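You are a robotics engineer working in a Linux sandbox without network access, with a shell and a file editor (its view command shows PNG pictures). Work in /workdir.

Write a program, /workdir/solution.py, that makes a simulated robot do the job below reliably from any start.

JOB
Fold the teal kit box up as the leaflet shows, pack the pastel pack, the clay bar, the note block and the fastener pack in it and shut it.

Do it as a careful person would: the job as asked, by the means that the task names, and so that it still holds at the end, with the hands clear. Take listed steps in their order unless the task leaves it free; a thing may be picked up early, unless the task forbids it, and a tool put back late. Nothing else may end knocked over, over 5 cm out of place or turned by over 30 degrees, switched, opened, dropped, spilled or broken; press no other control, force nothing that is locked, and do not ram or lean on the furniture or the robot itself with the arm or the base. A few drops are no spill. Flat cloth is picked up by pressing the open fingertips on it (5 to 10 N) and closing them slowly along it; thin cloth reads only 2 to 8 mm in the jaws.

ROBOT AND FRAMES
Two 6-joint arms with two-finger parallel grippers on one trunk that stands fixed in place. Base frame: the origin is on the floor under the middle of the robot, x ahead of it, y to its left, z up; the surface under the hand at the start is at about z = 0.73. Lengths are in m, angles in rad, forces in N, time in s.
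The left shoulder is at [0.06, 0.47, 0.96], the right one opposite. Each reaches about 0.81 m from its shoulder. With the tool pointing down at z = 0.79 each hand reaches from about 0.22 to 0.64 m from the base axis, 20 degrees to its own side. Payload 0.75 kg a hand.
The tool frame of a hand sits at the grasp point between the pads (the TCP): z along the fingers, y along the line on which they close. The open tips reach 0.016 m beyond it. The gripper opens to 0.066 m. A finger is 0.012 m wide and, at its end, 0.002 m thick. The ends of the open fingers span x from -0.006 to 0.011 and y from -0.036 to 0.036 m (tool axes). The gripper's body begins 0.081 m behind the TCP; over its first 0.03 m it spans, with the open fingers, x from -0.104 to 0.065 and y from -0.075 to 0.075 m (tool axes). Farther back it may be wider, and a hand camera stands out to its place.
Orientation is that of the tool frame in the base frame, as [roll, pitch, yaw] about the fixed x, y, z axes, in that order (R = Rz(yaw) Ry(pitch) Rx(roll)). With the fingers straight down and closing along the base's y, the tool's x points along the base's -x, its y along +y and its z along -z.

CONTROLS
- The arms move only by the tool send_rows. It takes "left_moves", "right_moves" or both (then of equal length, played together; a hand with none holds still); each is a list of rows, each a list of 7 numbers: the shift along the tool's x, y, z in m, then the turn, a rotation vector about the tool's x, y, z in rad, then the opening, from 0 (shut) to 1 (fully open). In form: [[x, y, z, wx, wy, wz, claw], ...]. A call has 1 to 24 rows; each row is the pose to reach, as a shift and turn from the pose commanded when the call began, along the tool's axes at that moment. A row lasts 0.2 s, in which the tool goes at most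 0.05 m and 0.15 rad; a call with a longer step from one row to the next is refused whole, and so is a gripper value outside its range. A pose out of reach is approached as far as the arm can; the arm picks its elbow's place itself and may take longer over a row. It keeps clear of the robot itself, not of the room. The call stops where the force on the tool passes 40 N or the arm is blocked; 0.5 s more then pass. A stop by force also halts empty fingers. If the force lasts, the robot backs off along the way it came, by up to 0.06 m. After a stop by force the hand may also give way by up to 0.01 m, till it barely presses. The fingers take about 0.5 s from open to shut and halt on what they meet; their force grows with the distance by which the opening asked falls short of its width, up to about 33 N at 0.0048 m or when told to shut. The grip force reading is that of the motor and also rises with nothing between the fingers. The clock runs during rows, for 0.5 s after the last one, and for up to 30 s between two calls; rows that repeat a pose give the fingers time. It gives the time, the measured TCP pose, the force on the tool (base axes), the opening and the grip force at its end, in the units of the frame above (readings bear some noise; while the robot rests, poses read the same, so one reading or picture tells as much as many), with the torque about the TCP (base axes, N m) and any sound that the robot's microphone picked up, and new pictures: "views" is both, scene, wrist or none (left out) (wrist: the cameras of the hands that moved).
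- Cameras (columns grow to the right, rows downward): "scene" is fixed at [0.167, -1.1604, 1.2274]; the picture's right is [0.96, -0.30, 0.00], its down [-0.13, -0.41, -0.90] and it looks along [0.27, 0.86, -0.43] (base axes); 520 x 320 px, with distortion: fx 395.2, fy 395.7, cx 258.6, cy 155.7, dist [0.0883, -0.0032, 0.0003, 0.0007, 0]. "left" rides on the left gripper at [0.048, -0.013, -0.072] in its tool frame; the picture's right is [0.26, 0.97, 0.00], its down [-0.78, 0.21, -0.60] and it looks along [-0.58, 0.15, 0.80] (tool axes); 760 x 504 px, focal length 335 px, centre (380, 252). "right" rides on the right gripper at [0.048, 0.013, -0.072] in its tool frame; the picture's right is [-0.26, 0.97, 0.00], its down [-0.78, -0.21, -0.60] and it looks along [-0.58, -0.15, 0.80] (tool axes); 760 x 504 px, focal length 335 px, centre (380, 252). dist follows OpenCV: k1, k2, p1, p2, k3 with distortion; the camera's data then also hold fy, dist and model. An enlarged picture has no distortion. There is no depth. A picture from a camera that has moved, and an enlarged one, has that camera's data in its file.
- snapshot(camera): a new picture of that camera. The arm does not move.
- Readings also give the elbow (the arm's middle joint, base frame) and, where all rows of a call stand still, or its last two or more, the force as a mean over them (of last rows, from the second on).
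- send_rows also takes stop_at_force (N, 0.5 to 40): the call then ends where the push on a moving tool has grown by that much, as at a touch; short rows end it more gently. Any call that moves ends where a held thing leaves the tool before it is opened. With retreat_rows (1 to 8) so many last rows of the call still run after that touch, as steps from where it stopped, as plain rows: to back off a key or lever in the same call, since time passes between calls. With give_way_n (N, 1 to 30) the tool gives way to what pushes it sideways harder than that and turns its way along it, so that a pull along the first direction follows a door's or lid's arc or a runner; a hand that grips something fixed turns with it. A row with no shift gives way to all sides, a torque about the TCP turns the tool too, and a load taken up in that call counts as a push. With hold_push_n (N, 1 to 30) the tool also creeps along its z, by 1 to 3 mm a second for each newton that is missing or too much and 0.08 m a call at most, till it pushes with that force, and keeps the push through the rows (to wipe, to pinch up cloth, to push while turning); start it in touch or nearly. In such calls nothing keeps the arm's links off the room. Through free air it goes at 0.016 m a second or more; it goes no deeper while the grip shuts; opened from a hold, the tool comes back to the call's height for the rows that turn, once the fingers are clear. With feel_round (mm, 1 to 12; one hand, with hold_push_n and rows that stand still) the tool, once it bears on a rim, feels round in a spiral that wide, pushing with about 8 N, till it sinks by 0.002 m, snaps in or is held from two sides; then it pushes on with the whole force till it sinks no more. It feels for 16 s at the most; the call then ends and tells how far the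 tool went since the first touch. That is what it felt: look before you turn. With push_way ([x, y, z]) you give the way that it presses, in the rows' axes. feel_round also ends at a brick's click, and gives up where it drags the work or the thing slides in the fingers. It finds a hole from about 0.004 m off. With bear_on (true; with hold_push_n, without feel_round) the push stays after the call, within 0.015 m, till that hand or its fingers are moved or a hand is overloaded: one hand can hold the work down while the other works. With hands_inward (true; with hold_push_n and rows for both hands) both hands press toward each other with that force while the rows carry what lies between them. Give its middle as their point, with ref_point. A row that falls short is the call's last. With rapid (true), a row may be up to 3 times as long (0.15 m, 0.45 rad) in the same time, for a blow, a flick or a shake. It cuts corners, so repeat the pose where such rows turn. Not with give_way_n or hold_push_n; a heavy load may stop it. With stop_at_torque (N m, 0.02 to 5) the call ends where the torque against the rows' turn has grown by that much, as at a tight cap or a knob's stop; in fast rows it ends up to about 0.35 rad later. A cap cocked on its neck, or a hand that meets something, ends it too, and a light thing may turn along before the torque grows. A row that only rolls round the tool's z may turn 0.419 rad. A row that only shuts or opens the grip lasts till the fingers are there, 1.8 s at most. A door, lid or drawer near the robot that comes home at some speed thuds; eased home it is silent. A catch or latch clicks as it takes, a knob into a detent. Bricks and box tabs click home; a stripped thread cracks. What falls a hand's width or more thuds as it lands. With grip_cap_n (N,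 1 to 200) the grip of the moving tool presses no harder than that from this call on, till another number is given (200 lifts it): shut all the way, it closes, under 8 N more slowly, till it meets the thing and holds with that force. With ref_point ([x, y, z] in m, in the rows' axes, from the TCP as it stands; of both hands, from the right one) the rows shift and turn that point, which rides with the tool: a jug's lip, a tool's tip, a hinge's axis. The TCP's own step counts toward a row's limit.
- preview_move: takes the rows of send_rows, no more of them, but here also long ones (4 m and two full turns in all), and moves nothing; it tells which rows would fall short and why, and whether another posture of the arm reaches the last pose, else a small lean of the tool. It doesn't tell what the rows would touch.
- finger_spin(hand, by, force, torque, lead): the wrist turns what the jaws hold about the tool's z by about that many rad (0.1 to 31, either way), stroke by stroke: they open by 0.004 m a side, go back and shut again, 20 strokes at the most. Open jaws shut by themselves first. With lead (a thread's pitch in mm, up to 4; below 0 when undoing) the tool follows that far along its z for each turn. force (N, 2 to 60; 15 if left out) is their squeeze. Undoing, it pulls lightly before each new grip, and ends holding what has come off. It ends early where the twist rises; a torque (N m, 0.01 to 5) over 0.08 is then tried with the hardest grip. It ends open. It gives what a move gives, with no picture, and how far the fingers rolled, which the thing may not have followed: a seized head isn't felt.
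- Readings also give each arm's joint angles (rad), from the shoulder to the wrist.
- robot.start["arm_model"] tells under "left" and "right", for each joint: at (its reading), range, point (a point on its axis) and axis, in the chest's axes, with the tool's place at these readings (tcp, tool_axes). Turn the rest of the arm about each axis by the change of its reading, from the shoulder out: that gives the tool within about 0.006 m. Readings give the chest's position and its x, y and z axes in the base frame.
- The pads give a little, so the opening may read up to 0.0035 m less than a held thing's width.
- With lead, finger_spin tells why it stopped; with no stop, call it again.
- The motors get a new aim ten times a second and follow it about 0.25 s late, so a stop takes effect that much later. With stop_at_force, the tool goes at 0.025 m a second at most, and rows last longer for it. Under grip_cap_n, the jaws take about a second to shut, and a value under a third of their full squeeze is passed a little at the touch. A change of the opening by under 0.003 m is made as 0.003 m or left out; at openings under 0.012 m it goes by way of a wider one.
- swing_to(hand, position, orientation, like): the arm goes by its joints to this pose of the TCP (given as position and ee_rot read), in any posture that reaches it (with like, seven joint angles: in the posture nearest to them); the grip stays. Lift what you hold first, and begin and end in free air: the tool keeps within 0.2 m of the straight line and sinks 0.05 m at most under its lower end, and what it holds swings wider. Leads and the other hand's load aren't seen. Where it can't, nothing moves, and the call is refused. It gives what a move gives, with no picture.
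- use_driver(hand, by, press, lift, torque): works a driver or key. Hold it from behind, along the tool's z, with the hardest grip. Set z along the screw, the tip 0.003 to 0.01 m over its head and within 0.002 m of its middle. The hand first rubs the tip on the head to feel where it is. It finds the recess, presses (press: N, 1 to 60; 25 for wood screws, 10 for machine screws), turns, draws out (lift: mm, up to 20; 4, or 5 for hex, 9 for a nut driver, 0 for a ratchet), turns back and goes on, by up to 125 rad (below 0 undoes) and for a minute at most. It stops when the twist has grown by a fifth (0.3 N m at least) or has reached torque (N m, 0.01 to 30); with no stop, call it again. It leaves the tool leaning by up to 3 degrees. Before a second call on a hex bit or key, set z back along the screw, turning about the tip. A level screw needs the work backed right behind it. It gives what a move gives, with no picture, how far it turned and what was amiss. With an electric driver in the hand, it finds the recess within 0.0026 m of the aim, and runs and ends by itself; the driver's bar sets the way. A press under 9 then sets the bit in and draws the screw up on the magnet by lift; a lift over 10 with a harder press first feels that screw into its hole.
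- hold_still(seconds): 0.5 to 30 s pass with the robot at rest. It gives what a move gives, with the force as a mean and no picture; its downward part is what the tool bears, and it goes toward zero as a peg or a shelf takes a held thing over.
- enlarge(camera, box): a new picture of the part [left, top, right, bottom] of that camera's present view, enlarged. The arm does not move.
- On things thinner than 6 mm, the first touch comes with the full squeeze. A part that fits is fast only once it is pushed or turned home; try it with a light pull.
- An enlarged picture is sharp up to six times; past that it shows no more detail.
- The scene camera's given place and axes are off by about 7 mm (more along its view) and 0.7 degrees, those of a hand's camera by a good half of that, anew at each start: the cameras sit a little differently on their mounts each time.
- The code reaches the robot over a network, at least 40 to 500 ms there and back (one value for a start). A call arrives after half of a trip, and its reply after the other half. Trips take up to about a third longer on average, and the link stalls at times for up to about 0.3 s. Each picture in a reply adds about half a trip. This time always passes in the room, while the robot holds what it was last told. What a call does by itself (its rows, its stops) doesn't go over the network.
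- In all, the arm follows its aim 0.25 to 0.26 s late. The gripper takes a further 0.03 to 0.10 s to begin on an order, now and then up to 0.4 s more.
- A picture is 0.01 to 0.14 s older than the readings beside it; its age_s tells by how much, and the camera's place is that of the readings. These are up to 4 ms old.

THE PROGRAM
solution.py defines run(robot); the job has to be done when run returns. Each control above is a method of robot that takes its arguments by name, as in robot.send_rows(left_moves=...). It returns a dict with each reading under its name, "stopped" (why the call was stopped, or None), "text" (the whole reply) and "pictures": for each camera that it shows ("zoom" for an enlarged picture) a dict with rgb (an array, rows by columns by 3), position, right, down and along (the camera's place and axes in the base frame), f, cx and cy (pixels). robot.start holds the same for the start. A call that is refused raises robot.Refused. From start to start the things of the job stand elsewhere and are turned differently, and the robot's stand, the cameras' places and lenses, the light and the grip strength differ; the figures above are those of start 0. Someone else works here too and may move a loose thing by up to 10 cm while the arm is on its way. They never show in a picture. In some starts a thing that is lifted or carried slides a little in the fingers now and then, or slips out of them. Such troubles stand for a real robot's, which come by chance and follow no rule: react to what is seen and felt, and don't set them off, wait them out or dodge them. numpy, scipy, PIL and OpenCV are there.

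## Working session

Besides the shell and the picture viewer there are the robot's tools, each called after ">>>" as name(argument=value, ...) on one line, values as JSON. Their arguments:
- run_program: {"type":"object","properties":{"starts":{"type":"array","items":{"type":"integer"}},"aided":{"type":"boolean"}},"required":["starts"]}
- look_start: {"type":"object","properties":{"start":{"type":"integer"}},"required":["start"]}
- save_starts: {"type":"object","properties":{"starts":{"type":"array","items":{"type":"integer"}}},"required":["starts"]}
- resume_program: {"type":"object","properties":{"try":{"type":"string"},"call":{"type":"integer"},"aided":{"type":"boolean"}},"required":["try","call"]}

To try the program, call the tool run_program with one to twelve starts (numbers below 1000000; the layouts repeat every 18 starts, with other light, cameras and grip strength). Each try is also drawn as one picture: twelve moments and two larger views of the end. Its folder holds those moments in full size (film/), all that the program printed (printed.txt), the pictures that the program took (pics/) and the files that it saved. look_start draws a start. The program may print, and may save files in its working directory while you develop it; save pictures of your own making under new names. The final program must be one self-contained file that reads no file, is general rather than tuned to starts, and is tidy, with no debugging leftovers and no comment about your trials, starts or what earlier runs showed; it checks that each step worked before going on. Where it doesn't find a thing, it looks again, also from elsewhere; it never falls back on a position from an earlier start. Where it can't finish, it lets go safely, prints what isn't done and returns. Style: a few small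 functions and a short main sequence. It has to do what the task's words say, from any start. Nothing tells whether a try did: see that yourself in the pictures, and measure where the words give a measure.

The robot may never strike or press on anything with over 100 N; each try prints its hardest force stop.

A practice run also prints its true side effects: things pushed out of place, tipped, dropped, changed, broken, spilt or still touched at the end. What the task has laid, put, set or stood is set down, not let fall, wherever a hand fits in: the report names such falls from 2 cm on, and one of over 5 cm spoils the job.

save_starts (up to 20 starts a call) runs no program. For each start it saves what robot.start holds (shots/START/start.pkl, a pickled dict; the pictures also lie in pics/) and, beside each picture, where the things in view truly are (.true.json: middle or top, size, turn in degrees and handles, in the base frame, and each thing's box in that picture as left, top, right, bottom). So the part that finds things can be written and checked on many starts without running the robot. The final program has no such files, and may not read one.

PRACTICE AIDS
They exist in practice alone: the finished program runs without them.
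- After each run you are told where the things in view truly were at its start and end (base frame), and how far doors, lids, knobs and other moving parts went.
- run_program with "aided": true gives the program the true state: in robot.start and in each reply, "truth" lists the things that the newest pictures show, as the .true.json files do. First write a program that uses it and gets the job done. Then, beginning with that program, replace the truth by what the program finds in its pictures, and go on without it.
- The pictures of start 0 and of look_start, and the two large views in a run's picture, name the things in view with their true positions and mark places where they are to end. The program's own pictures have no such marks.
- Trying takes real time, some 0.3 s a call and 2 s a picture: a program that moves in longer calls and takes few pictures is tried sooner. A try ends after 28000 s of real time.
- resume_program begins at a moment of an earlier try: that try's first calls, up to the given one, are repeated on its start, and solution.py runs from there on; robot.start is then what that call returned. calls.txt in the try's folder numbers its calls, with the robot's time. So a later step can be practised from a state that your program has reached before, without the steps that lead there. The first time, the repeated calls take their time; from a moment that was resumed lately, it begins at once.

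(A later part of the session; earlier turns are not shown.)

```bash
cd /workdir; ls; cat build.sh; wc -l src/* dev/*; cat src/10_core.py
```

```text
__pycache__
build.sh
dev
geo.py
m.png
m1.png
pics
runs
shots
solution.py
src
start0
#!/bin/bash
# usage: build.sh experiment.py [checkpoint.pkl]
cd /workdir; cat src/*.py dev/debug.py > solution.py
if [ -n "$2" ]; then echo "CK='$(base64 -w0 $2)'" >> solution.py; fi
cat $1 >> solution.py; python3 -m py_compile solution.py
    243 src/10_core.py
     96 src/20_box.py
    183 src/30_vision.py
     38 src/40_survey.py
      2 dev/an1.py
     35 dev/an2.py
     34 dev/an3.py
     25 dev/an4.py
     44 dev/an5.py
     21 dev/an6.py
     53 dev/debug.py
     18 dev/e1.py
     19 dev/e2.py
     16 dev/e3.py
     22 dev/e4.py
     22 dev/e5.py
      8 dev/e6.py
      8 dev/e7.py
   5139 dev/fits.pkl
     35 dev/kin.py
      9 dev/lib.py
     69 dev/lib0.py
    113 dev/model.py
     14 dev/mont.py
     14 dev/vis.py
   6280 total
"""Folds the kit box, packs the four goods and shuts it. Lengths are in mm, fold angles in degrees."""
from collections import namedtuple

import cv2
import numpy as np
from scipy.spatial.transform import Rotation


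class Failed(Exception):
    """A step could not be finished."""


# ---------------------------------------------------------------- geometry

def vec(*v):
    return np.array(v, float)


def unit(v):
    return np.asarray(v, float) / np.linalg.norm(v)


def rotv(v):
    return cv2.Rodrigues(np.asarray(v, float))[0]


def logr(R):
    return Rotation.from_matrix(R).as_rotvec()


def turn(axis, rad):
    c, s = np.cos(rad), np.sin(rad)
    return np.array(([[1, 0, 0], [0, c, -s], [0, s, c]], [[c, 0, s], [0, 1, 0], [-s, 0, c]],
                     [[c, -s, 0], [s, c, 0], [0, 0, 1]])[axis])


def Rx(deg):
    return turn(0, np.radians(deg))


def Ry(deg):
    return turn(1, np.radians(deg))


def Rz(deg):
    return turn(2, np.radians(deg))


def cos(deg):
    return np.cos(np.radians(deg))


def sin(deg):
    return np.sin(np.radians(deg))


def gauss_newton(residual, x, sigma, mean, scale, steps=5):
    """Robust least squares with a Gaussian prior; gives the estimate, its covariance and the residuals."""
    x = np.array(x, float)
    for _ in range(steps):
        r = residual(x)
        J = np.array([(residual(x + e * 0.02) - r) / 0.02 for e in np.eye(len(x))]).T
        w = 0.25 / (1 + (r / scale) ** 2) / max(1, scale)
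        H = J.T @ (J * w[:, None]) + np.diag(sigma ** -2.0)
        x = x - np.linalg.solve(H, J.T @ (w * r) + (x - mean) / sigma ** 2)
    return x, np.linalg.inv(H), residual(x)


# ---------------------------------------------------------------- arms

Pose = namedtuple("Pose", "p R gap")     # point between the fingertips' ends, tool axes, opening
OPEN = 66.0
TIP = vec(3.4, 0, 15.8)                  # the fingertips' end, from the TCP
DOWN = np.diag([-1.0, 1.0, -1.0])
LINKS = np.array([(0, 0, 0), (60, 0, 300), (200, 0, 0), (100, 0, 0), (100, 0, 0), (99.8, 0, 0)])
FLANGE = np.array([[0, 0, 1.0], [0, 1, 0], [-1, 0, 0]])
LOW = vec(-3.0, -1.75, 0.3, -2.9, -1.75, -2.9)
HIGH = vec(3.0, 1.2, 3.05, 2.9, 2.15, 2.9)


class Arm:
    """Kinematics of one arm. Joint values are those of the motors; `offset` turns them into true angles."""

    def __init__(self, name, reading):
        self.name, self.side = name, 1 if name == "left" else -1
        self.shoulder = vec(60, 470 * self.side, 960)
        self.offset, self.mount = np.zeros(6), np.zeros(6)
        self.read(reading)
        self.gap = self.width
        self.adopt_reading()

    def read(self, reading):
        self.reading = (1000 * vec(*reading[self.name + "_position"]),
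                        Rotation.from_euler("xyz", reading[self.name + "_ee_rot"]).as_matrix())
        q = vec(*reading[self.name + "_joint angles"])[[0, 1, 3, 4, 5, 6]]
        q *= (-self.side, 1, 1, -self.side, 1, -self.side)
        self.q = self.refine(self.reading[0] + self.reading[1] @ TIP, self.reading[1], q)
        self.width = 1000 * reading[self.name + "_gripper_width"]
        self.force = vec(*reading[self.name + "_ft_force"])

    def adopt_reading(self):
        """Takes the measured pose for the commanded one, as the robot does after a stop."""
        self.sent, self.goal = self.reading, self.q.copy()
        self.lean, self.trim = np.zeros(6), np.zeros(6)

    def chain(self, q):
        p, R, points, axes = self.shoulder, np.eye(3), [], []
        for axis, angle, link in zip((2, 1, 1, 0, 1, 0), q - vec(0, 0, np.pi / 2, 0, 0, 0), LINKS):
            points.append(p)
            axes.append(R[:, axis])
            R = R @ turn(axis, angle)
            p = p + R @ link
        R = R @ FLANGE
        return p + R @ TIP, R, np.array(points), np.array(axes)

    def refine(self, p, R, q):
        for _ in range(12):
            p0, R0, points, axes = self.chain(q)
            e = np.r_[(p - p0) / 300, logr(R @ R0.T)]
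            if np.abs(e).max() < 1e-5:
                break
            J = np.vstack([np.cross(axes, p0 - points).T / 300, axes.T])
            d = np.linalg.solve(J.T @ J + 1e-4 * np.eye(6), J.T @ e)
            q = q + d * min(1, 0.3 / np.abs(d).max())
        return q

    def tip(self, q):
        """True pose of the fingertips at these motor angles."""
        return self.chain(q + self.offset / 1000)[:2]

    def solve(self, p, R, near=None):
        """Motor angles for a true pose, or None out of reach. `near` picks the wrist's posture."""
        w = p - R @ (TIP + vec(0, 0, 199.8)) - self.shoulder
        upper, span = np.hypot(60, 300), np.linalg.norm(w)
        if span > upper + 299:
            return None
        rise = np.arcsin(w[2] / span) + np.arccos((upper ** 2 + span ** 2 - 300 ** 2) / (2 * upper * span))
        pitch = np.pi - np.arccos((upper ** 2 + 300 ** 2 - span ** 2) / (600 * upper)) - rise
        waist, shoulder = np.arctan2(w[1], w[0]), np.arctan2(300, 60) - rise
        M = (turn(2, waist) @ turn(1, pitch)).T @ R @ FLANGE.T
        options = [vec(waist, shoulder, pitch + np.pi / 2 - shoulder, np.arctan2(s * M[1, 0], -s * M[2, 0]),
                       s * np.arccos(np.clip(M[0, 0], -1, 1)), np.arctan2(s * M[0, 1], s * M[0, 2]))
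                   - self.offset / 1000 for s in (1, -1)]
        q = options[0] if near is None else min(options, key=lambda o: abs(o[3] - near[3]))
        return q if (q > LOW).all() and (q < HIGH).all() else None

    def friction(self, q):
        """Half width and middle of the band in which each joint comes to rest about its command."""
        tip, _, points, _ = self.chain(q)
        load = np.hypot(*(vec(0.5, 0.35, 0.15) @ np.array([points[2], points[4], tip]) - self.shoulder)[:2])
        extra = (load - 232) / 52
        return (vec(4.5, 9.5 + 1.3 * extra, 7, 3.5, 3, 3.5) / 1000,
                vec(0, 0.5 + 3 * extra, -5 * max(0, extra - 2), 0, 0, 0) / 1000)

    def command(self, q):
        """Makes q the goal; gives the TCP pose to command so that the joints get there against their friction."""
        step = q - self.goal
        self.lean = np.clip(self.lean + step / 0.0015, -1, 1)
        self.trim *= np.exp(-np.abs(step[:3]).sum() / 0.6)
        self.goal = q
        band, middle = self.friction(q)
        p, R = self.chain(q + self.lean * band - middle + self.trim)[:2]
        return p - R @ TIP, R


class Hands:
    """Moves the two arms along paths given in the base frame."""

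    def __init__(self, robot):
        self.robot = robot
        self.left, self.right = Arm("left", robot.start), Arm("right", robot.start)
        self.heard = ""

    def play(self, paths, **options):
        """paths: arm -> list of (motor angles, opening), a row each. Gives False if the robot stopped short."""
        count = max(map(len, paths.values()))
        for first in range(0, count, 24):
            moves = {}
            for arm, path in paths.items():
                (p0, R0), rows = arm.sent, []
                for i in range(first, min(first + 24, count)):
                    q, arm.gap = path[min(i, len(path) - 1)]
                    p, R = arm.sent = arm.command(q)
                    rows.append([*(R0.T @ (p - p0) / 1000), *logr(R0.T @ R), np.clip(arm.gap / OPEN, 0, 1)])
                moves[arm.name + "_moves"] = np.array(rows).tolist()
            reply = self.robot.send_rows(**moves, **options)
            self.heard += reply["text"]
            for arm in (self.left, self.right):
                arm.read(reply)
            short = [arm for arm in paths if reply["stopped"] or arm.name + " hand out of reach" in reply["text"]]
            for arm in short:
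                arm.adopt_reading()
            if short:
                return False
        return True

    @staticmethod
    def straight(arm, poses, speed):
        """Rows along straight lines through the poses, at `speed` mm a row."""
        q, path = arm.goal, []
        here = Pose(*arm.tip(q), arm.gap)
        for pose in poses:
            w = logr(here.R.T @ pose.R)
            count = int(np.ceil(max(np.linalg.norm(pose.p - here.p) / speed, np.linalg.norm(w) / min(0.11, speed / 70), 0.1)))
            for f in np.arange(1, count + 1) / count:
                q = arm.solve(here.p + f * (pose.p - here.p), here.R @ rotv(f * w), q)
                if q is None:
                    raise Failed(f"the {arm.name} hand cannot reach {np.round(pose.p)}")
                path.append((q, here.gap + f * (pose.gap - here.gap)))
            here = pose
        return path

    @staticmethod
    def by_joints(arm, pose):
        """Rows that take the joints evenly to a pose."""
        q = arm.solve(pose.p, pose.R)
        if q is None:
            raise Failed(f"the {arm.name} hand cannot reach {np.round(pose.p)}")
        fine = [arm.goal + f * (q - arm.goal) for f in np.linspace(0, 1, 13)]
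        tips = [arm.tip(a) for a in fine]
        most = max(max(np.linalg.norm(b[0] - a[0]) / 32, np.linalg.norm(logr(a[1].T @ b[1])) / 0.11)
                   for a, b in zip(tips, tips[1:]))
        count = int(12 * most) + 1
        return [(arm.goal + (q - arm.goal) * (i + 1) / count, pose.gap) for i in range(count)]

    def line(self, arm, *poses, speed=20, **options):
        return self.play({arm: self.straight(arm, poses, speed)}, **options)

    def swing(self, arm, pose):
        return self.play({arm: self.by_joints(arm, pose)})

    def settle(self, arm, within=0.8):
        """Corrects what friction has left between the goal and the reading, in free air."""
        for _ in range(4):
            error = arm.goal - arm.q
            if np.linalg.norm(arm.tip(arm.goal)[0] - arm.tip(arm.q)[0]) < within:
                break
            band = arm.friction(arm.goal)[0]
            wrong = np.abs(error) > vec(0.7, 0.7, 1, 3, 2, 5) / 1000
            lean = np.where(wrong, np.sign(error), arm.lean)
            arm.trim += np.where(lean == arm.lean, error * wrong, -0.25 * lean * band)
            arm.lean = lean
            self.play({arm: [(arm.goal, arm.gap)] * 2})
```

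```bash
cd /workdir; cat src/20_box.py src/30_vision.py src/40_survey.py; cat dev/debug.py dev/e7.py dev/lib.py
```

```text
# ---------------------------------------------------------------- the box

CARD = 3.0


def _across(half):
    return half + [(u, -v) for u, v in half[::-1]]


def _panels():
    """name: (parent, a point of the crease, its axis, outline) on the flat blank; x runs to the lid, y to the left."""
    panels = {
        "floor": (None, None, None, _across([(-66.5, 81.5), (66.5, 81.5)])),
        "front": ("floor", (-66.5, 0), (0, 1), _across([(-109.6, 83), (-66.5, 83)])),
        "top": ("front", (-109.6, 0), (0, 1), _across([(-116.3, 78.5), (-109.6, 78.5)])),
        "inner": ("top", (-116.3, 0), (0, 1), _across([(-157, 76.7), (-116.3, 78.5)])),
        "back": ("floor", (66.5, 0), (0, -1), _across([(66.5, 83), (109.6, 83)])),
        "lid": ("back", (109.6, 0), (0, -1), _across([(109.6, 78), (232.3, 78)])),
        "flap": ("lid", (232.3, 0), (0, -1), _across([(232.3, 72.7), (266.6, 61)])),
    }
    for s in (1, -1):
        for name, parent, point, axis, outline in (
            ("side", "floor", (0, 81.5), (s, 0), [(-64.5, 81.5), (-64.5, 124.6), (63.2, 124.6), (63.2, 81.5)]),
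            ("front ear", ("side", s), (-63.2, 0), (0, 1),
             [(-117.4, 83.6), (-117.4, 112.6), (-98.5, 122.4), (-63.2, 122.4), (-63.2, 83.6)]),
            ("back ear", ("side", s), (63.2, 0), (0, -1), [(63.2, 85), (63.2, 122.7), (93, 122.7), (112, 113), (112, 85)]),
            ("wing", "lid", (0, 77.1), (s, 0),
             [(114.7, 77.1), (117, 86.5), (125.7, 96.3), (138, 104.8), (154, 112.7), (211.8, 112.7), (225.7, 77.1)]),
        ):
            panels[name, s] = (parent, (point[0], point[1] * s), axis, [(u, v * s) for u, v in outline])
    return panels


def _rim_samples():
    """Points along every panel's outline: panel number, place and direction on the blank."""
    rows = []
    for k, (_, _, _, outline) in enumerate(PANELS.values()):
        for a, b in zip(np.array(outline, float), np.roll(outline, -1, 0)):
            length = np.linalg.norm(b - a)
            count = int((length - 3) / 4 + 0.5)
            rows += [[k, *(a + (b - a) * (1.5 + (i + 0.5) / count * (length - 3)) / length), *unit(b - a)]
                     for i in range(count)]
    return np.array(rows)


PANELS = _panels()
RIM = _rim_samples()


class Box:
    """Where the box stands (the middle of its floor, on the table) and how far each crease is folded."""

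    def __init__(self, x, y, yaw, z=730.0, folds=None):
        self.x, self.y, self.yaw, self.z = x, y, yaw, z
        self.folds = dict(folds or {})

    @property
    def R(self):
        return Rz(self.yaw)

    @property
    def origin(self):
        return vec(self.x, self.y, self.z)

    def folded(self, folds):
        return Box(self.x, self.y, self.yaw, self.z, {**self.folds, **folds})

    def pose(self, p, R, gap):
        """A pose of the fingertips, from the box's frame into the base frame."""
        return Pose(self.origin + self.R @ np.asarray(p, float), self.R @ R, gap)

    def local(self, p):
        return self.R.T @ (p - self.origin)

    def frames(self):
        """name -> (R, t), which take a point of the flat blank's middle plane into the base frame."""
        frames = {"floor": (self.R, self.origin + vec(0, 0, CARD / 2))}
        for name, (parent, point, axis, _) in PANELS.items():
            if parent:
                R, c = rotv(np.radians(self.folds.get(name, 0)) * vec(*axis, 0)), vec(*point, 0)
                Rp, tp = frames[parent]
                frames[name] = (Rp @ R, tp + Rp @ (c - R @ c))
        return frames

    def place(self, panel, points):
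        """Points of the blank, each on the panel of the given number, in the base frame."""
        frames = self.frames()
        R, t = (np.array([frames[name][i] for name in PANELS]) for i in (0, 1))
        return np.einsum("nij,nj->ni", R[panel], points) + t[panel]

    def solids(self):
        """The corners of each panel's two faces."""
        return [np.array([(u, v, z) for z in (-CARD / 2, CARD / 2) for u, v in PANELS[name][3]]) @ R.T + t
                for name, (R, t) in self.frames().items()]


# ---------------------------------------------------------------- pictures

Camera = namedtuple("Camera", "t R f centre")
MOUNTS = {s: (vec(48.3, -12.8 * s, -72.4), Rotation.from_matrix(
    [[0.256 * s, -0.7756, -0.577], [0.9667, 0.2055 * s, 0.1526 * s], [0, -0.5969, 0.8023]]).as_matrix()) for s in (1, -1)}


def project(cam, points):
    q = (points - cam.t) @ cam.R
    return q[..., :2] / np.maximum(q[..., 2:], 1e-3) * cam.f + cam.centre


def onto_level(cam, pixels, z):
    rays = np.c_[(pixels - cam.centre) / cam.f, np.ones(len(pixels))] @ cam.R.T
    return cam.t + rays * ((z - cam.t[2]) / np.minimum(rays[:, 2:], -1e-3))


def sample(image, pixels, how=cv2.INTER_LINEAR):
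    q = (pixels - 0.5).astype(np.float32).reshape(len(pixels), -1, 2)
    return cv2.remap(image, q[..., 0], q[..., 1], how)


def draw(cam, shape, solids):
    """The mask that these convex solids cover."""
    mask = np.zeros(shape[:2], np.uint8)
    for corners in solids:
        depth = (corners - cam.t) @ cam.R[:, 2] - 10
        near, far = depth < 0, depth >= 0
        if far.any():
            f = (depth[far, None] / (depth[far, None] - depth[None, near]))[..., None]
            cut = corners[far, None] * (1 - f) + corners[None, near] * f
            pixels = project(cam, np.vstack([corners[far], cut.reshape(-1, 3)]))
            cv2.fillConvexPoly(mask, cv2.convexHull(np.round((pixels - 0.5) * 8).astype(np.int32)), 1, shift=3)
    return mask


def tealness(rgb):
    cold = (rgb[..., 1] + rgb[..., 2]) / 2
    return (cold - rgb[..., 0]) / (cold + rgb[..., 0] + 8)


class View:
    """One picture of a hand's camera, with the arm's readings at that moment."""

    def __init__(self, hands, arm):
        picture = hands.robot.snapshot(camera=arm.name)["pictures"][arm.name]
        self.arm, self.q, self.width = arm, arm.q, arm.width
        self.rgb = cv2.GaussianBlur(picture["rgb"].astype(np.float32), (0, 0), 0.8)
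        self.f, self.centre = picture["f"], vec(picture["cx"], picture["cy"])

    def mounted(self, mount):
        """The camera in the frame of the TCP."""
        t, R = MOUNTS[self.arm.side]
        return Camera(t + mount[:3], rotv(mount[3:] / 1000) @ R, self.f, self.centre)

    def camera(self, offset=None, mount=None):
        cam = self.mounted(self.arm.mount if mount is None else mount)
        p, R = self.arm.chain(self.q + (self.arm.offset if offset is None else offset) / 1000)[:2]
        return cam._replace(t=p + R @ (cam.t - TIP), R=R @ cam.R)


def nudged(cam, x):
    return cam._replace(t=cam.t + x[:3], R=rotv(x[3:6] / 1000) @ cam.R)


def steepest(level, allowed, reach):
    """For profiles sampled every half pixel from -reach-5 to reach+5: where the best allowed rise is, or nan."""
    i = np.arange(10, level.shape[1] - 10)
    at = i / 2 - reach - 5
    before, rise, after = (level[:, i + d + 1] - level[:, i + d - 1] for d in (-1, 0, 1))
    score = np.where(allowed(i) & (rise >= before) & (rise >= after), rise / (level[:, i + 6] + 1), 0)
    best = (np.arange(len(level)), (score * np.exp(-0.5 * (at / reach) ** 2)).argmax(1))
    fine = 0.25 * (before - after)[best] / np.minimum((before - 2 * rise + after)[best], -1e-6)
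    return np.where(score[best] > 0.05, at[best[1]] + fine, np.nan)


def profiles(image, pixels, normals, reach):
    return sample(image, pixels[:, None] + normals[:, None] * np.arange(-reach - 5, reach + 5.1, 0.5)[:, None])


def across(cam, points, directions):
    """Pixels of the points, and unit normals there to lines in these directions."""
    pixels = project(cam, points)
    d = project(cam, points + 0.1 * directions) - pixels
    return pixels, d[:, ::-1] * (1, -1) / (np.linalg.norm(d, axis=1)[:, None] + 1e-9)


def finger_edges(width):
    """Points, directions and sides of the fingers' outline as the hand's camera sees it, in the frame of the TCP."""
    rows = []
    for s in (1, -1):
        y = width / 2 + 0.14
        rows += [(8.27 + 0.206 * d, s * (y + 2.3 + 0.425 * d), 15.6 - d, 0.206, 0.425 * s, -1, s) for d in np.linspace(2, 26, 14)]
        rows += [(x, s * y, 15.6, 1, 0, 0, s) for x in np.linspace(0, 6.8, 8)]
        rows += [(-1.5 - 0.347 * d, s * (y + 0.094 * d), 15.6 - d, -0.347, 0.094 * s, -1, s) for d in np.linspace(2, 50, 18)]
    rows = np.array(rows)
    return rows[:, :3], rows[:, 3:6], rows[:, 6]


def match_fingers(views, mount, reach):
    """Finds the open fingers' outline in the mean of the views; gives the residuals as a function of the mount."""
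    view, bright = views[0], np.mean([v.rgb.max(2) for v in views], 0)
    points, directions, side = finger_edges(view.width)
    cam = view.mounted(mount)
    pixels, normals = across(cam, points, directions)
    inside = project(cam, np.c_[side * 0 + 4, side * (view.width / 2 + 2), side * 0])
    normals *= np.sign(np.sum((pixels - inside) * normals, 1))[:, None]
    level = profiles(bright, pixels, normals, reach)
    shift = steepest(level, lambda i: level[:, i + 5] > 1.5 * level[:, i - 5] + 8, reach)
    ok = np.isfinite(shift)
    target = np.sum(pixels * normals, 1)[ok] + shift[ok]
    return lambda m: np.sum(project(view.mounted(m), points[ok]) * normals[ok], 1) - target


def outline(cam, shape, box):
    """The box's outer edge in a picture: panel numbers, points on the blank and outward normals in the picture."""
    panel, flat = RIM[:, 0].astype(int), np.c_[RIM[:, 1:3], np.zeros(len(RIM))]
    middle = box.place(panel, flat)
    pixels, normals = across(cam, middle, box.place(panel, flat + np.c_[RIM[:, 3:], flat[:, 2]]) - middle)
    upper = np.sign(np.sum((project(cam, box.place(panel, flat + (0, 0, 1))) - pixels) * normals, 1))
    mask, found = draw(cam, shape, box.solids()), []
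    for s in (1, -1):
        points = np.c_[flat[:, :2], s * upper * CARD / 2]
        pixels = project(cam, box.place(panel, points))
        covered = sample(mask, pixels[:, None] + s * normals[:, None] * vec(-2, 2, 4, 6)[:, None], cv2.INTER_NEAREST)
        ok = ((covered == (1, 0, 0, 0)).all(1) & ((middle - cam.t) @ cam.R[:, 2] > 25)
              & (pixels > 8).all(1) & (pixels < vec(shape[1], shape[0]) - 8).all(1))
        found.append((panel[ok], points[ok], s * normals[ok]))
    return [np.concatenate(part) for part in zip(*found)]


def match_box(view, cam, box, reach):
    """Finds the edge between teal card and lighter ground; gives the residuals as a function of camera and box."""
    panel, points, normals = outline(cam, view.rgb.shape, box)
    if not len(panel):
        return lambda c, b: np.zeros(0)
    pixels = project(cam, box.place(panel, points))
    colours = profiles(view.rgb, pixels, normals, reach)
    red, teal = colours[..., 0], tealness(colours)
    shift = steepest(red, lambda i: ((np.maximum(teal[:, i - 6], teal[:, i - 10]) > 0.17) & (teal[:, i + 6] < 0.12)
                                     & (red[:, i + 4] > 1.6 * red[:, i - 4]) & (red[:, i + 6] > 45)), reach)
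    ok = np.isfinite(shift)
    target = np.sum(pixels * normals, 1)[ok] + shift[ok]
    return lambda c, b: np.sum(project(c, b.place(panel[ok], points[ok])) * normals[ok], 1) - target


def register(view, box):
    """Matches one view of the flat blank, with the camera's pose free; None if it does not fit."""
    start, x = view.camera(), np.zeros(6)
    for reach in (40, 30, 20, 12, 6, 3):
        match = match_box(view, nudged(start, x), box, reach)
        x, _, r = gauss_newton(lambda y: match(nudged(start, y), box), x, vec(12, 12, 8, 50, 50, 50), 0, reach / 4, 4)
    return match if (np.abs(r) < 1).sum() > max(50, 0.6 * len(r)) else None


def calibrate(hands, views, box):
    """Fits joint offsets, camera mounts and the blank's place to the views; gives the blank."""
    arms = (hands.left, hands.right)
    fingers = {}
    for arm in arms:
        own = [v for v in views if v.arm is arm]
        for reach in (25, 14, 8, 4, 3):
            fingers[arm] = match_fingers(own, arm.mount, reach)
            arm.mount = gauss_newton(fingers[arm], arm.mount, vec(3, 3, 3, 5, 5, 5), 0, reach / 4)[0]
    matches = [(v, m) for v in views if (m := register(v, box))]
    if min(sum(v.arm is arm for v, _ in matches) for arm in arms) < 3:
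        raise Failed("the blank is not seen well enough")

    def residual(x):
        part = {arm: x[4 + 12 * i:16 + 12 * i] for i, arm in enumerate(arms)}
        return np.concatenate([m(v.camera(*np.split(part[v.arm], 2)), Box(*x[:4])) for v, m in matches]
                              + [3 * fingers[arm](part[arm][6:]) for arm in arms])

    mean = np.r_[box.x, box.y, box.yaw, box.z, np.zeros(24)]
    sigma = np.r_[20, 20, 5, 3, np.tile([15, 10, 10, 40, 40, 40, 3, 3, 3, 5, 5, 5], 2)]
    x = mean + np.r_[np.zeros(10), hands.left.mount, np.zeros(6), hands.right.mount]
    for scale in (20, 4, 1.5):
        x, _, r = gauss_newton(residual, x, sigma, mean, scale, 2)
    hands.left.offset, hands.left.mount, hands.right.offset, hands.right.mount = np.split(x[4:], 4)
    DEBUG("calibrated", len(matches), len(views), np.median(np.abs(r)), x.round(1))
    return Box(*x[:4])


# ---------------------------------------------------------------- finding the blank

def axes(toward, lean, camera):
    """Tool axes: the wrist leans by `lean` to the heading `toward`, the camera's side faces the heading `camera`."""
    return Rz(toward) @ Ry(lean) @ Rz(camera - toward - 180) @ DOWN


def looking_at(point, R, distance):
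    """The pose with these axes from which the camera sees the point past the open fingers."""
    return Pose(point - R @ (unit((-0.3, 0, 0.95)) * distance + vec(48, 0, -72) - TIP), R, OPEN)


def park(hands, arm):
    hands.swing(arm, Pose(vec(290, 370 * arm.side, 1040), axes(0, 0, 180), OPEN))


def survey(hands, box):
    """Takes views of the blank from many postures of both arms, and calibrates on them."""
    views = []
    looks = {hands.right: ((0, 15, 180, 290), (-90, 20, 120, 250), (-90, 25, -110, 230), (180, 10, -150, 200),
                           (90, 15, 170, 220), (-150, 30, 150, 230), (0, 25, -140, 260)),
             hands.left: ((90, 25, 180, 290), (60, 35, 110, 250), (110, 35, -150, 230), (130, 35, 150, 210),
                          (90, 45, 90, 230), (45, 35, 170, 250), (100, 30, 60, 280))}
    for arm, other in ((hands.right, hands.left), (hands.left, hands.right)):
        park(hands, other)
        for toward, lean, camera, distance in looks[arm]:
            for toward_arm in range(0, 200, 20):
                target = box.origin + box.R @ vec(30, 0, 0) + vec(0, toward_arm * arm.side, 0)
                pose = looking_at(target, axes(toward, lean, camera), distance)
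                q = arm.solve(pose.p, pose.R)
                if q is not None and q[2] > 0.55:
                    hands.swing(arm, pose)
                    hands.play({arm: [(arm.goal, OPEN)] * 2})
                    views.append(View(hands, arm))
                    break
    return calibrate(hands, views, box)


# ---- development only
import pickle, base64, time, re, zlib
np.set_printoptions(precision=1,suppress=True,linewidth=200)
def DEBUG(*a): print(*[round(float(x),2) if isinstance(x,(float,np.floating)) else x for x in a])
class Spy:
    def __init__(s,robot,n=0):
        s._r=robot; s.start=robot.start; s.Refused=robot.Refused; s.n=n; s.truth={}; s.last=robot.start; s._note(robot.start)
    def _note(s,r):
        for t in r.get('truth') or []: s.truth[t['name'].replace('teal kit box ','')]=dict(t,n=s.n)
        for l in r['text'].split('\n'):
            if not re.match(r'(clock|left_|right_|chest|left joints|right joints|stops so far|every row)',l) and l.strip() and 'times; it has' not in l: print('   !',s.n,l[:200])
    def __getattr__(s,k):
        def f(**kw):
            r=getattr(s._r,k)(**kw); s.n+=1; s._note(r)
            if 'clock' in r: s.last=r
            return r
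        return f
def short(n): return ''.join(w[0] for w in n.split()).upper() if n not in('lid','lid flap','front wall','back wall','wall top','inner wall') else n.split()[-1] if n in('lid flap','wall top') else n.split()[0]
def rep(H,box,tag,cam=None):
    S=H.robot
    if cam: S.snapshot(camera=cam)
    t=S.truth.get('teal kit box'); o=f"[{S.n}] {tag}: "
    o+=' '.join(f"{short(k)}={v['now']:.0f}"+('?' if v['n']<S.n else '') for k,v in sorted(S.truth.items()) if 'now' in v and abs(v['now'])>1)
    if t: o+=' box(%.0f %.0f %.0f y%.0f t%.0f)'%(*(np.array(t['centre'])*1000-box.origin),t['yaw']+90-box.yaw,t['tilt'])
    for a in (H.left,H.right):
        p=a.tip(a.q)[0]; e=box.R.T@(p-a.tip(a.goal)[0]); p=box.local(p)
        if p[2]<110: o+=' |%s %.0f %.0f %.1f e %.1f %.1f %.1f F %.0f %.0f %.0f w%.1f'%(a.name[0],*p,*e,*(box.R.T@a.force),a.width)
    print(o)
def checkpoint(name,H,**st):
    r=H.robot; H.robot=None; H.heard=''
    open(f'ck_{name}.pkl','wb').write(pickle.dumps((r.n,H.left.__dict__,H.right.__dict__,{k:(v.__dict__ if isinstance(v,Box) else v) for k,v in st.items()}))); H.robot=r
    print('checkpoint',name,'at call',r.n)
def restore(robot):
    n,l,r,st=pickle.loads(base64.b64decode(CK)); H=Hands(Spy(robot,n)); H.left.__dict__.update(l); H.right.__dict__.update(r)
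    b=Box(0,0,0); b.__dict__.update(st['box']); st['box']=b
    return H,st
def true_box(S):
    t=S.truth['teal kit box']; return Box(t['centre'][0]*1000,t['centre'][1]*1000,t['yaw']+90)
def shot(H,box,arm,name):
    v=View(H,arm); im=np.ascontiguousarray(v.rgb.astype(np.uint8)); cam=v.camera()
    for c in box.solids():
        if ((c-cam.t)@cam.R[:,2]).min()>5: cv2.polylines(im,[np.round((project(cam,c[len(c)//2:])-.5)*8).astype(np.int32)],True,(255,60,60),1,cv2.LINE_AA,shift=3)
    cv2.imwrite(name+'.png',im[...,::-1]); return v
def zoom(H,box,p=(0,0,20),half=110):
    c=H.robot.start['pictures'].get('scene') if H.robot.start.get('pictures') and 'scene' in H.robot.start['pictures'] else None
    if c is None:
        if not hasattr(H,'_sc'): H._sc=H.robot.snapshot(camera='scene')['pictures']['scene']
        c=H._sc
    q=((box.origin+box.R@vec(*p))/1000-c['position'])@np.array([c['right'],c['down'],c['along']]).T
    x,y=q[:2]/q[2]*c['f']+(c['cx'],c['cy']); w=half/1000/q[2]*c['f']
    H.robot.enlarge(camera='scene',box=[int(max(0,x-w*1.6)),int(max(0,y-w)),int(min(520,x+w*1.6)),int(min(320,y+w))])
def run(robot):
    H=Hands(Spy(robot)); tb=true_box(H.robot)
    box=survey(H,Box(tb.x+5,tb.y-5,tb.yaw+2))
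    print('true',tb.__dict__)
    park(H,H.left)
    H.swing(H.right,looking_at(box.origin+vec(60,-60,0),axes(0,20,180),380)); H.settle(H.right)
    v=shot(H,box,H.right,'over'); pickle.dump((v.rgb.astype(np.uint8),tuple(v.camera()),box.__dict__),open('over.pkl','wb'))
    checkpoint('survey',H,box=box)
import glob
for _f in sorted(glob.glob('/workdir/src/*.py'))+['/workdir/dev/debug.py']: exec(compile(open(_f).read(),_f,'exec'))
class Fake:
    def __init__(s,start): s.start=pickle.load(open(f'/workdir/shots/{start}/start.pkl','rb'))
def layout(s):
    import json
    t={}
    for c in ('scene','left','right'): t.update({x['name']:x for x in json.load(open(f'/workdir/shots/{s}/pics/000_{c}.true.json'))['things']})
    b=t['teal kit box']; return Box(b['centre'][0]*1000,b['centre'][1]*1000,b['yaw']+90),t
```

>>> run_program(starts=[12,7], aided=true)

```text
start 12: the program ran to its end; ended at 95 s after 48 calls; force stops 0; side effects: none; picture: runs/010_start12/film.png
truly, at the start (base frame, m): teal kit box middle [0.322, -0.169, 0.731], turned -90.0 degrees; pastel pack middle [0.442, 0.137, 0.747], turned -101.0 degrees; teal kit box inside top [0.323, -0.169, 0.733], turned -90.0 degrees; clay bar middle [0.354, 0.154, 0.748], turned -101.0 degrees; note block middle [0.423, 0.036, 0.747], turned -101.0 degrees; fastener pack middle [0.334, 0.053, 0.748], turned -101.0 degrees; teal kit box back wall middle [0.41, -0.169, 0.731], turned to -0.0 degrees (shut 90.0, open 0.0); teal kit box left back ear middle [0.409, -0.066, 0.731], turned to 0.0 degrees (shut 90.0, open 0.0); teal kit box left side middle [0.322, -0.066, 0.731], turned to 0.0 degrees (shut 90.0, open 0.0); teal kit box lid middle [0.493, -0.169, 0.731], turned to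 -0.0 degrees (shut 90.0, open 0.0); school goods board middle [0.39, 0.101, 0.734], turned -101.0 degrees; teal kit box left lid wing middle [0.496, -0.076, 0.731], turned to 0.0 degrees (shut 90.0, open 0.0); teal kit box right back ear middle [0.409, -0.272, 0.731], turned to 0.0 degrees (shut 90.0, open 0.0); teal kit box right side middle [0.321, -0.272, 0.731], turned to 0.0 degrees (shut 90.0, open 0.0); teal kit box right lid wing middle [0.495, -0.262, 0.731], turned to 0.0 degrees (shut 90.0, open 0.0); teal kit box front wall middle [0.233, -0.169, 0.731], turned to -0.0 degrees (shut 90.0, open 0.0)
truly, at the end (base frame, m): teal kit box middle [0.322, -0.169, 0.731], turned -90.0 degrees; pastel pack middle [0.442, 0.137, 0.747], turned -101.0 degrees; teal kit box inside top [0.323, -0.169, 0.733], turned -90.0 degrees; clay bar middle [0.354, 0.154, 0.748], turned -101.0 degrees; note block middle [0.423, 0.036, 0.747], turned -101.0 degrees; fastener pack middle [0.334, 0.053, 0.748], turned -101.0 degrees; teal kit box right back ear middle [0.409, -0.272, 0.731], turned to 0.0 degrees (shut 90.0, open 0.0); teal kit box back wall middle [0.41, -0.169, 0.731], turned to -0.0 degrees (shut 90.0, open 0.0); teal kit box right lid wing middle [0.495, -0.262, 0.731], turned to 0.0 degrees (shut 90.0, open 0.0); teal kit box lid middle [0.493, -0.169, 0.731], turned to -0.0 degrees (shut 90.0, open 0.0); teal kit box right side middle [0.321, -0.272, 0.731], turned to 0.0 degrees (shut 90.0, open 0.0); teal kit box lid flap middle [0.571, -0.17, 0.731], turned to 0.0 degrees (shut 90.0, open 0.0); teal kit box left back ear middle [0.409, -0.066, 0.731], turned to 0.0 degrees (shut 90.0, open 0.0); teal kit box left lid wing middle [0.496, -0.076, 0.731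], turned to 0.0 degrees (shut 90.0, open 0.0); teal kit box left side middle [0.322, -0.066, 0.731], turned to 0.0 degrees (shut 90.0, open 0.0); teal kit box right front ear middle [0.231, -0.272, 0.731], turned to -0.0 degrees (shut 90.0, open 0.0)
truly, parts that move: teal kit box back wall turns from 90 (shut) to 0 (open) degrees: -0 at the start, -0 to -0 on the way, -0 at the end; teal kit box left back ear turns from 90 (shut) to 0 (open) degrees: 0 at the start, 0 to 0 on the way, 0 at the end; teal kit box left side turns from 90 (shut) to 0 (open) degrees: 0 at the start, 0 to 0 on the way, 0 at the end; teal kit box lid turns from 90 (shut) to 0 (open) degrees: -0 at the start, -0 to -0 on the way, -0 at the end; teal kit box left lid wing turns from 90 (shut) to 0 (open) degrees: 0 at the start, 0 to 0 on the way, 0 at the end; teal kit box right back ear turns from 90 (shut) to 0 (open) degrees: 0 at the start, 0 to 0 on the way, 0 at the end; teal kit box right side turns from 90 (shut) to 0 (open) degrees: 0 at the start, 0 to 0 on the way, 0 at the end; teal kit box right lid wing turns from 90 (shut) to 0 (open) degrees: 0 at the start, 0 to 0 on the way, 0 at the end
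   ! 4 taken
   ! 7 taken
   ! 10 taken
   ! 13 taken
   ! 16 taken
   ! 19 taken
   ! 22 taken
   ! 26 taken
   ! 29 taken
   ! 32 taken
   ! 35 taken
   ! 38 taken
   ! 41 taken
   ! 44 taken
calibrated 14 14 0.35 [ 330.2 -175.    -0.6  731.2    0.1    2.6  -12.5  -31.7  -49.1   86.8    2.2    0.4   -4.8   -7.4    6.8   -4.5  -14.7   -0.2   -3.8  -10.4    0.6  -13.1   -6.3    3.1    0.8    3.6    3.     0.1]
true {'x': 322.0, 'y': -169.0, 'yaw': 0.0, 'z': 730.0, 'folds': {}}
   ! 48 taken
checkpoint survey at call 48

start 7: the program ran to its end; ended at 103 s after 51 calls; force stops 0; side effects: none; picture: runs/010_start7/film.png
truly, at the start (base frame, m): teal kit box middle [0.335, -0.153, 0.731], turned -84.0 degrees; pastel pack middle [0.423, 0.202, 0.747], turned -82.0 degrees; teal kit box inside top [0.337, -0.152, 0.733], turned -84.0 degrees; clay bar middle [0.333, 0.19, 0.748], turned -82.0 degrees; note block middle [0.436, 0.1, 0.747], turned -82.0 degrees; fastener pack middle [0.347, 0.088, 0.748], turned -82.0 degrees; school goods board middle [0.384, 0.151, 0.734], turned -82.0 degrees; teal kit box left front ear middle [0.235, -0.06, 0.731], turned to -0.0 degrees (shut 90.0, open 0.0); teal kit box left side middle [0.325, -0.05, 0.731], turned to 0.0 degrees (shut 90.0, open 0.0); teal kit box front wall middle [0.248, -0.162, 0.731], turned to -0.0 degrees (shut 90.0, open 0.0); teal kit box wall top middle [0.223, -0.164, 0.731], turned to -0.0 degrees (shut 90.0, open 0.0); teal kit box inner wall middle [0.198, -0.167, 0.731], turned to -0.0 degrees (shut 90.0, open 0.0); teal kit box left back ear middle [0.412, -0.041, 0.731], turned to 0.0 degrees (shut 90.0, open 0.0); teal kit box left lid wing middle [0.499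, -0.042, 0.731], turned to 0.0 degrees (shut 90.0, open 0.0); teal kit box back wall middle [0.423, -0.143, 0.731], turned to -0.0 degrees (shut 90.0, open 0.0); teal kit box right front ear middle [0.256, -0.265, 0.731], turned to -0.0 degrees (shut 90.0, open 0.0)
truly, at the end (base frame, m): teal kit box middle [0.335, -0.153, 0.731], turned -84.0 degrees; pastel pack middle [0.423, 0.202, 0.747], turned -82.0 degrees; teal kit box inside top [0.337, -0.152, 0.733], turned -84.0 degrees; note block middle [0.436, 0.1, 0.747], turned -82.0 degrees; fastener pack middle [0.347, 0.088, 0.748], turned -82.0 degrees; teal kit box right back ear middle [0.433, -0.246, 0.731], turned to 0.0 degrees (shut 90.0, open 0.0); teal kit box back wall middle [0.423, -0.143, 0.731], turned to -0.0 degrees (shut 90.0, open 0.0); teal kit box right lid wing middle [0.518, -0.227, 0.731], turned to 0.0 degrees (shut 90.0, open 0.0); teal kit box right side middle [0.346, -0.255, 0.731], turned to 0.0 degrees (shut 90.0, open 0.0); teal kit box lid middle [0.506, -0.135, 0.731], turned to -0.0 degrees (shut 90.0, open 0.0); teal kit box lid flap middle [0.584, -0.126, 0.731], turned to 0.0 degrees (shut 90.0, open 0.0); teal kit box left back ear middle [0.412, -0.041, 0.731], turned to 0.0 degrees (shut 90.0, open 0.0); teal kit box left lid wing middle [0.499, -0.042, 0.731], turned to 0.0 degrees (shut 90.0, open 0.0); teal kit box right front ear middle [0.256, -0.265, 0.731], turned to -0.0 degrees (shut 90.0, open 0.0); teal kit box front wall middle [0.248, -0.162, 0.731], turned to -0.0 degrees (shut 90.0, open 0.0); teal kit box left side middle [0.325, -0.05, 0.731], turned to 0.0 degrees (shut 90.0, open 0.0)
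truly, parts that move: teal kit box left front ear turns from 90 (shut) to 0 (open) degrees: -0 at the start, -0 to -0 on the way, -0 at the end; teal kit box left side turns from 90 (shut) to 0 (open) degrees: 0 at the start, 0 to 0 on the way, 0 at the end; teal kit box front wall turns from 90 (shut) to 0 (open) degrees: -0 at the start, -0 to -0 on the way, -0 at the end; teal kit box wall top turns from 90 (shut) to 0 (open) degrees: -0 at the start, -0 to -0 on the way, -0 at the end; teal kit box inner wall turns from 90 (shut) to 0 (open) degrees: -0 at the start, -0 to -0 on the way, -0 at the end; teal kit box left back ear turns from 90 (shut) to 0 (open) degrees: 0 at the start, 0 to 0 on the way, 0 at the end; teal kit box left lid wing turns from 90 (shut) to 0 (open) degrees: 0 at the start, 0 to 0 on the way, 0 at the end; teal kit box back wall turns from 90 (shut) to 0 (open) degrees: -0 at the start, -0 to -0 on the way, -0 at the end
   ! 4 taken
   ! 7 taken
   ! 10 taken
   ! 13 taken
   ! 16 taken
   ! 19 taken
   ! 22 taken
   ! 26 taken
   ! 29 taken
   ! 32 taken
   ! 35 taken
   ! 38 taken
   ! 41 taken
   ! 44 taken
calibrated 14 14 0.31 [ 343.1 -149.9    6.   732.1   -3.    -5.2   10.1   28.4  -27.9  -14.2    3.7    1.6    1.4   -1.3   -3.3    1.6   15.1    5.9  -15.3  -21.4  -17.4  -66.3   -0.1   -1.5   -0.8    2.2   -4.4    7. ]
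true {'x': 335.0, 'y': -153.0, 'yaw': 6.0, 'z': 730.0, 'folds': {}}
   ! 51 taken
checkpoint survey at call 51
```

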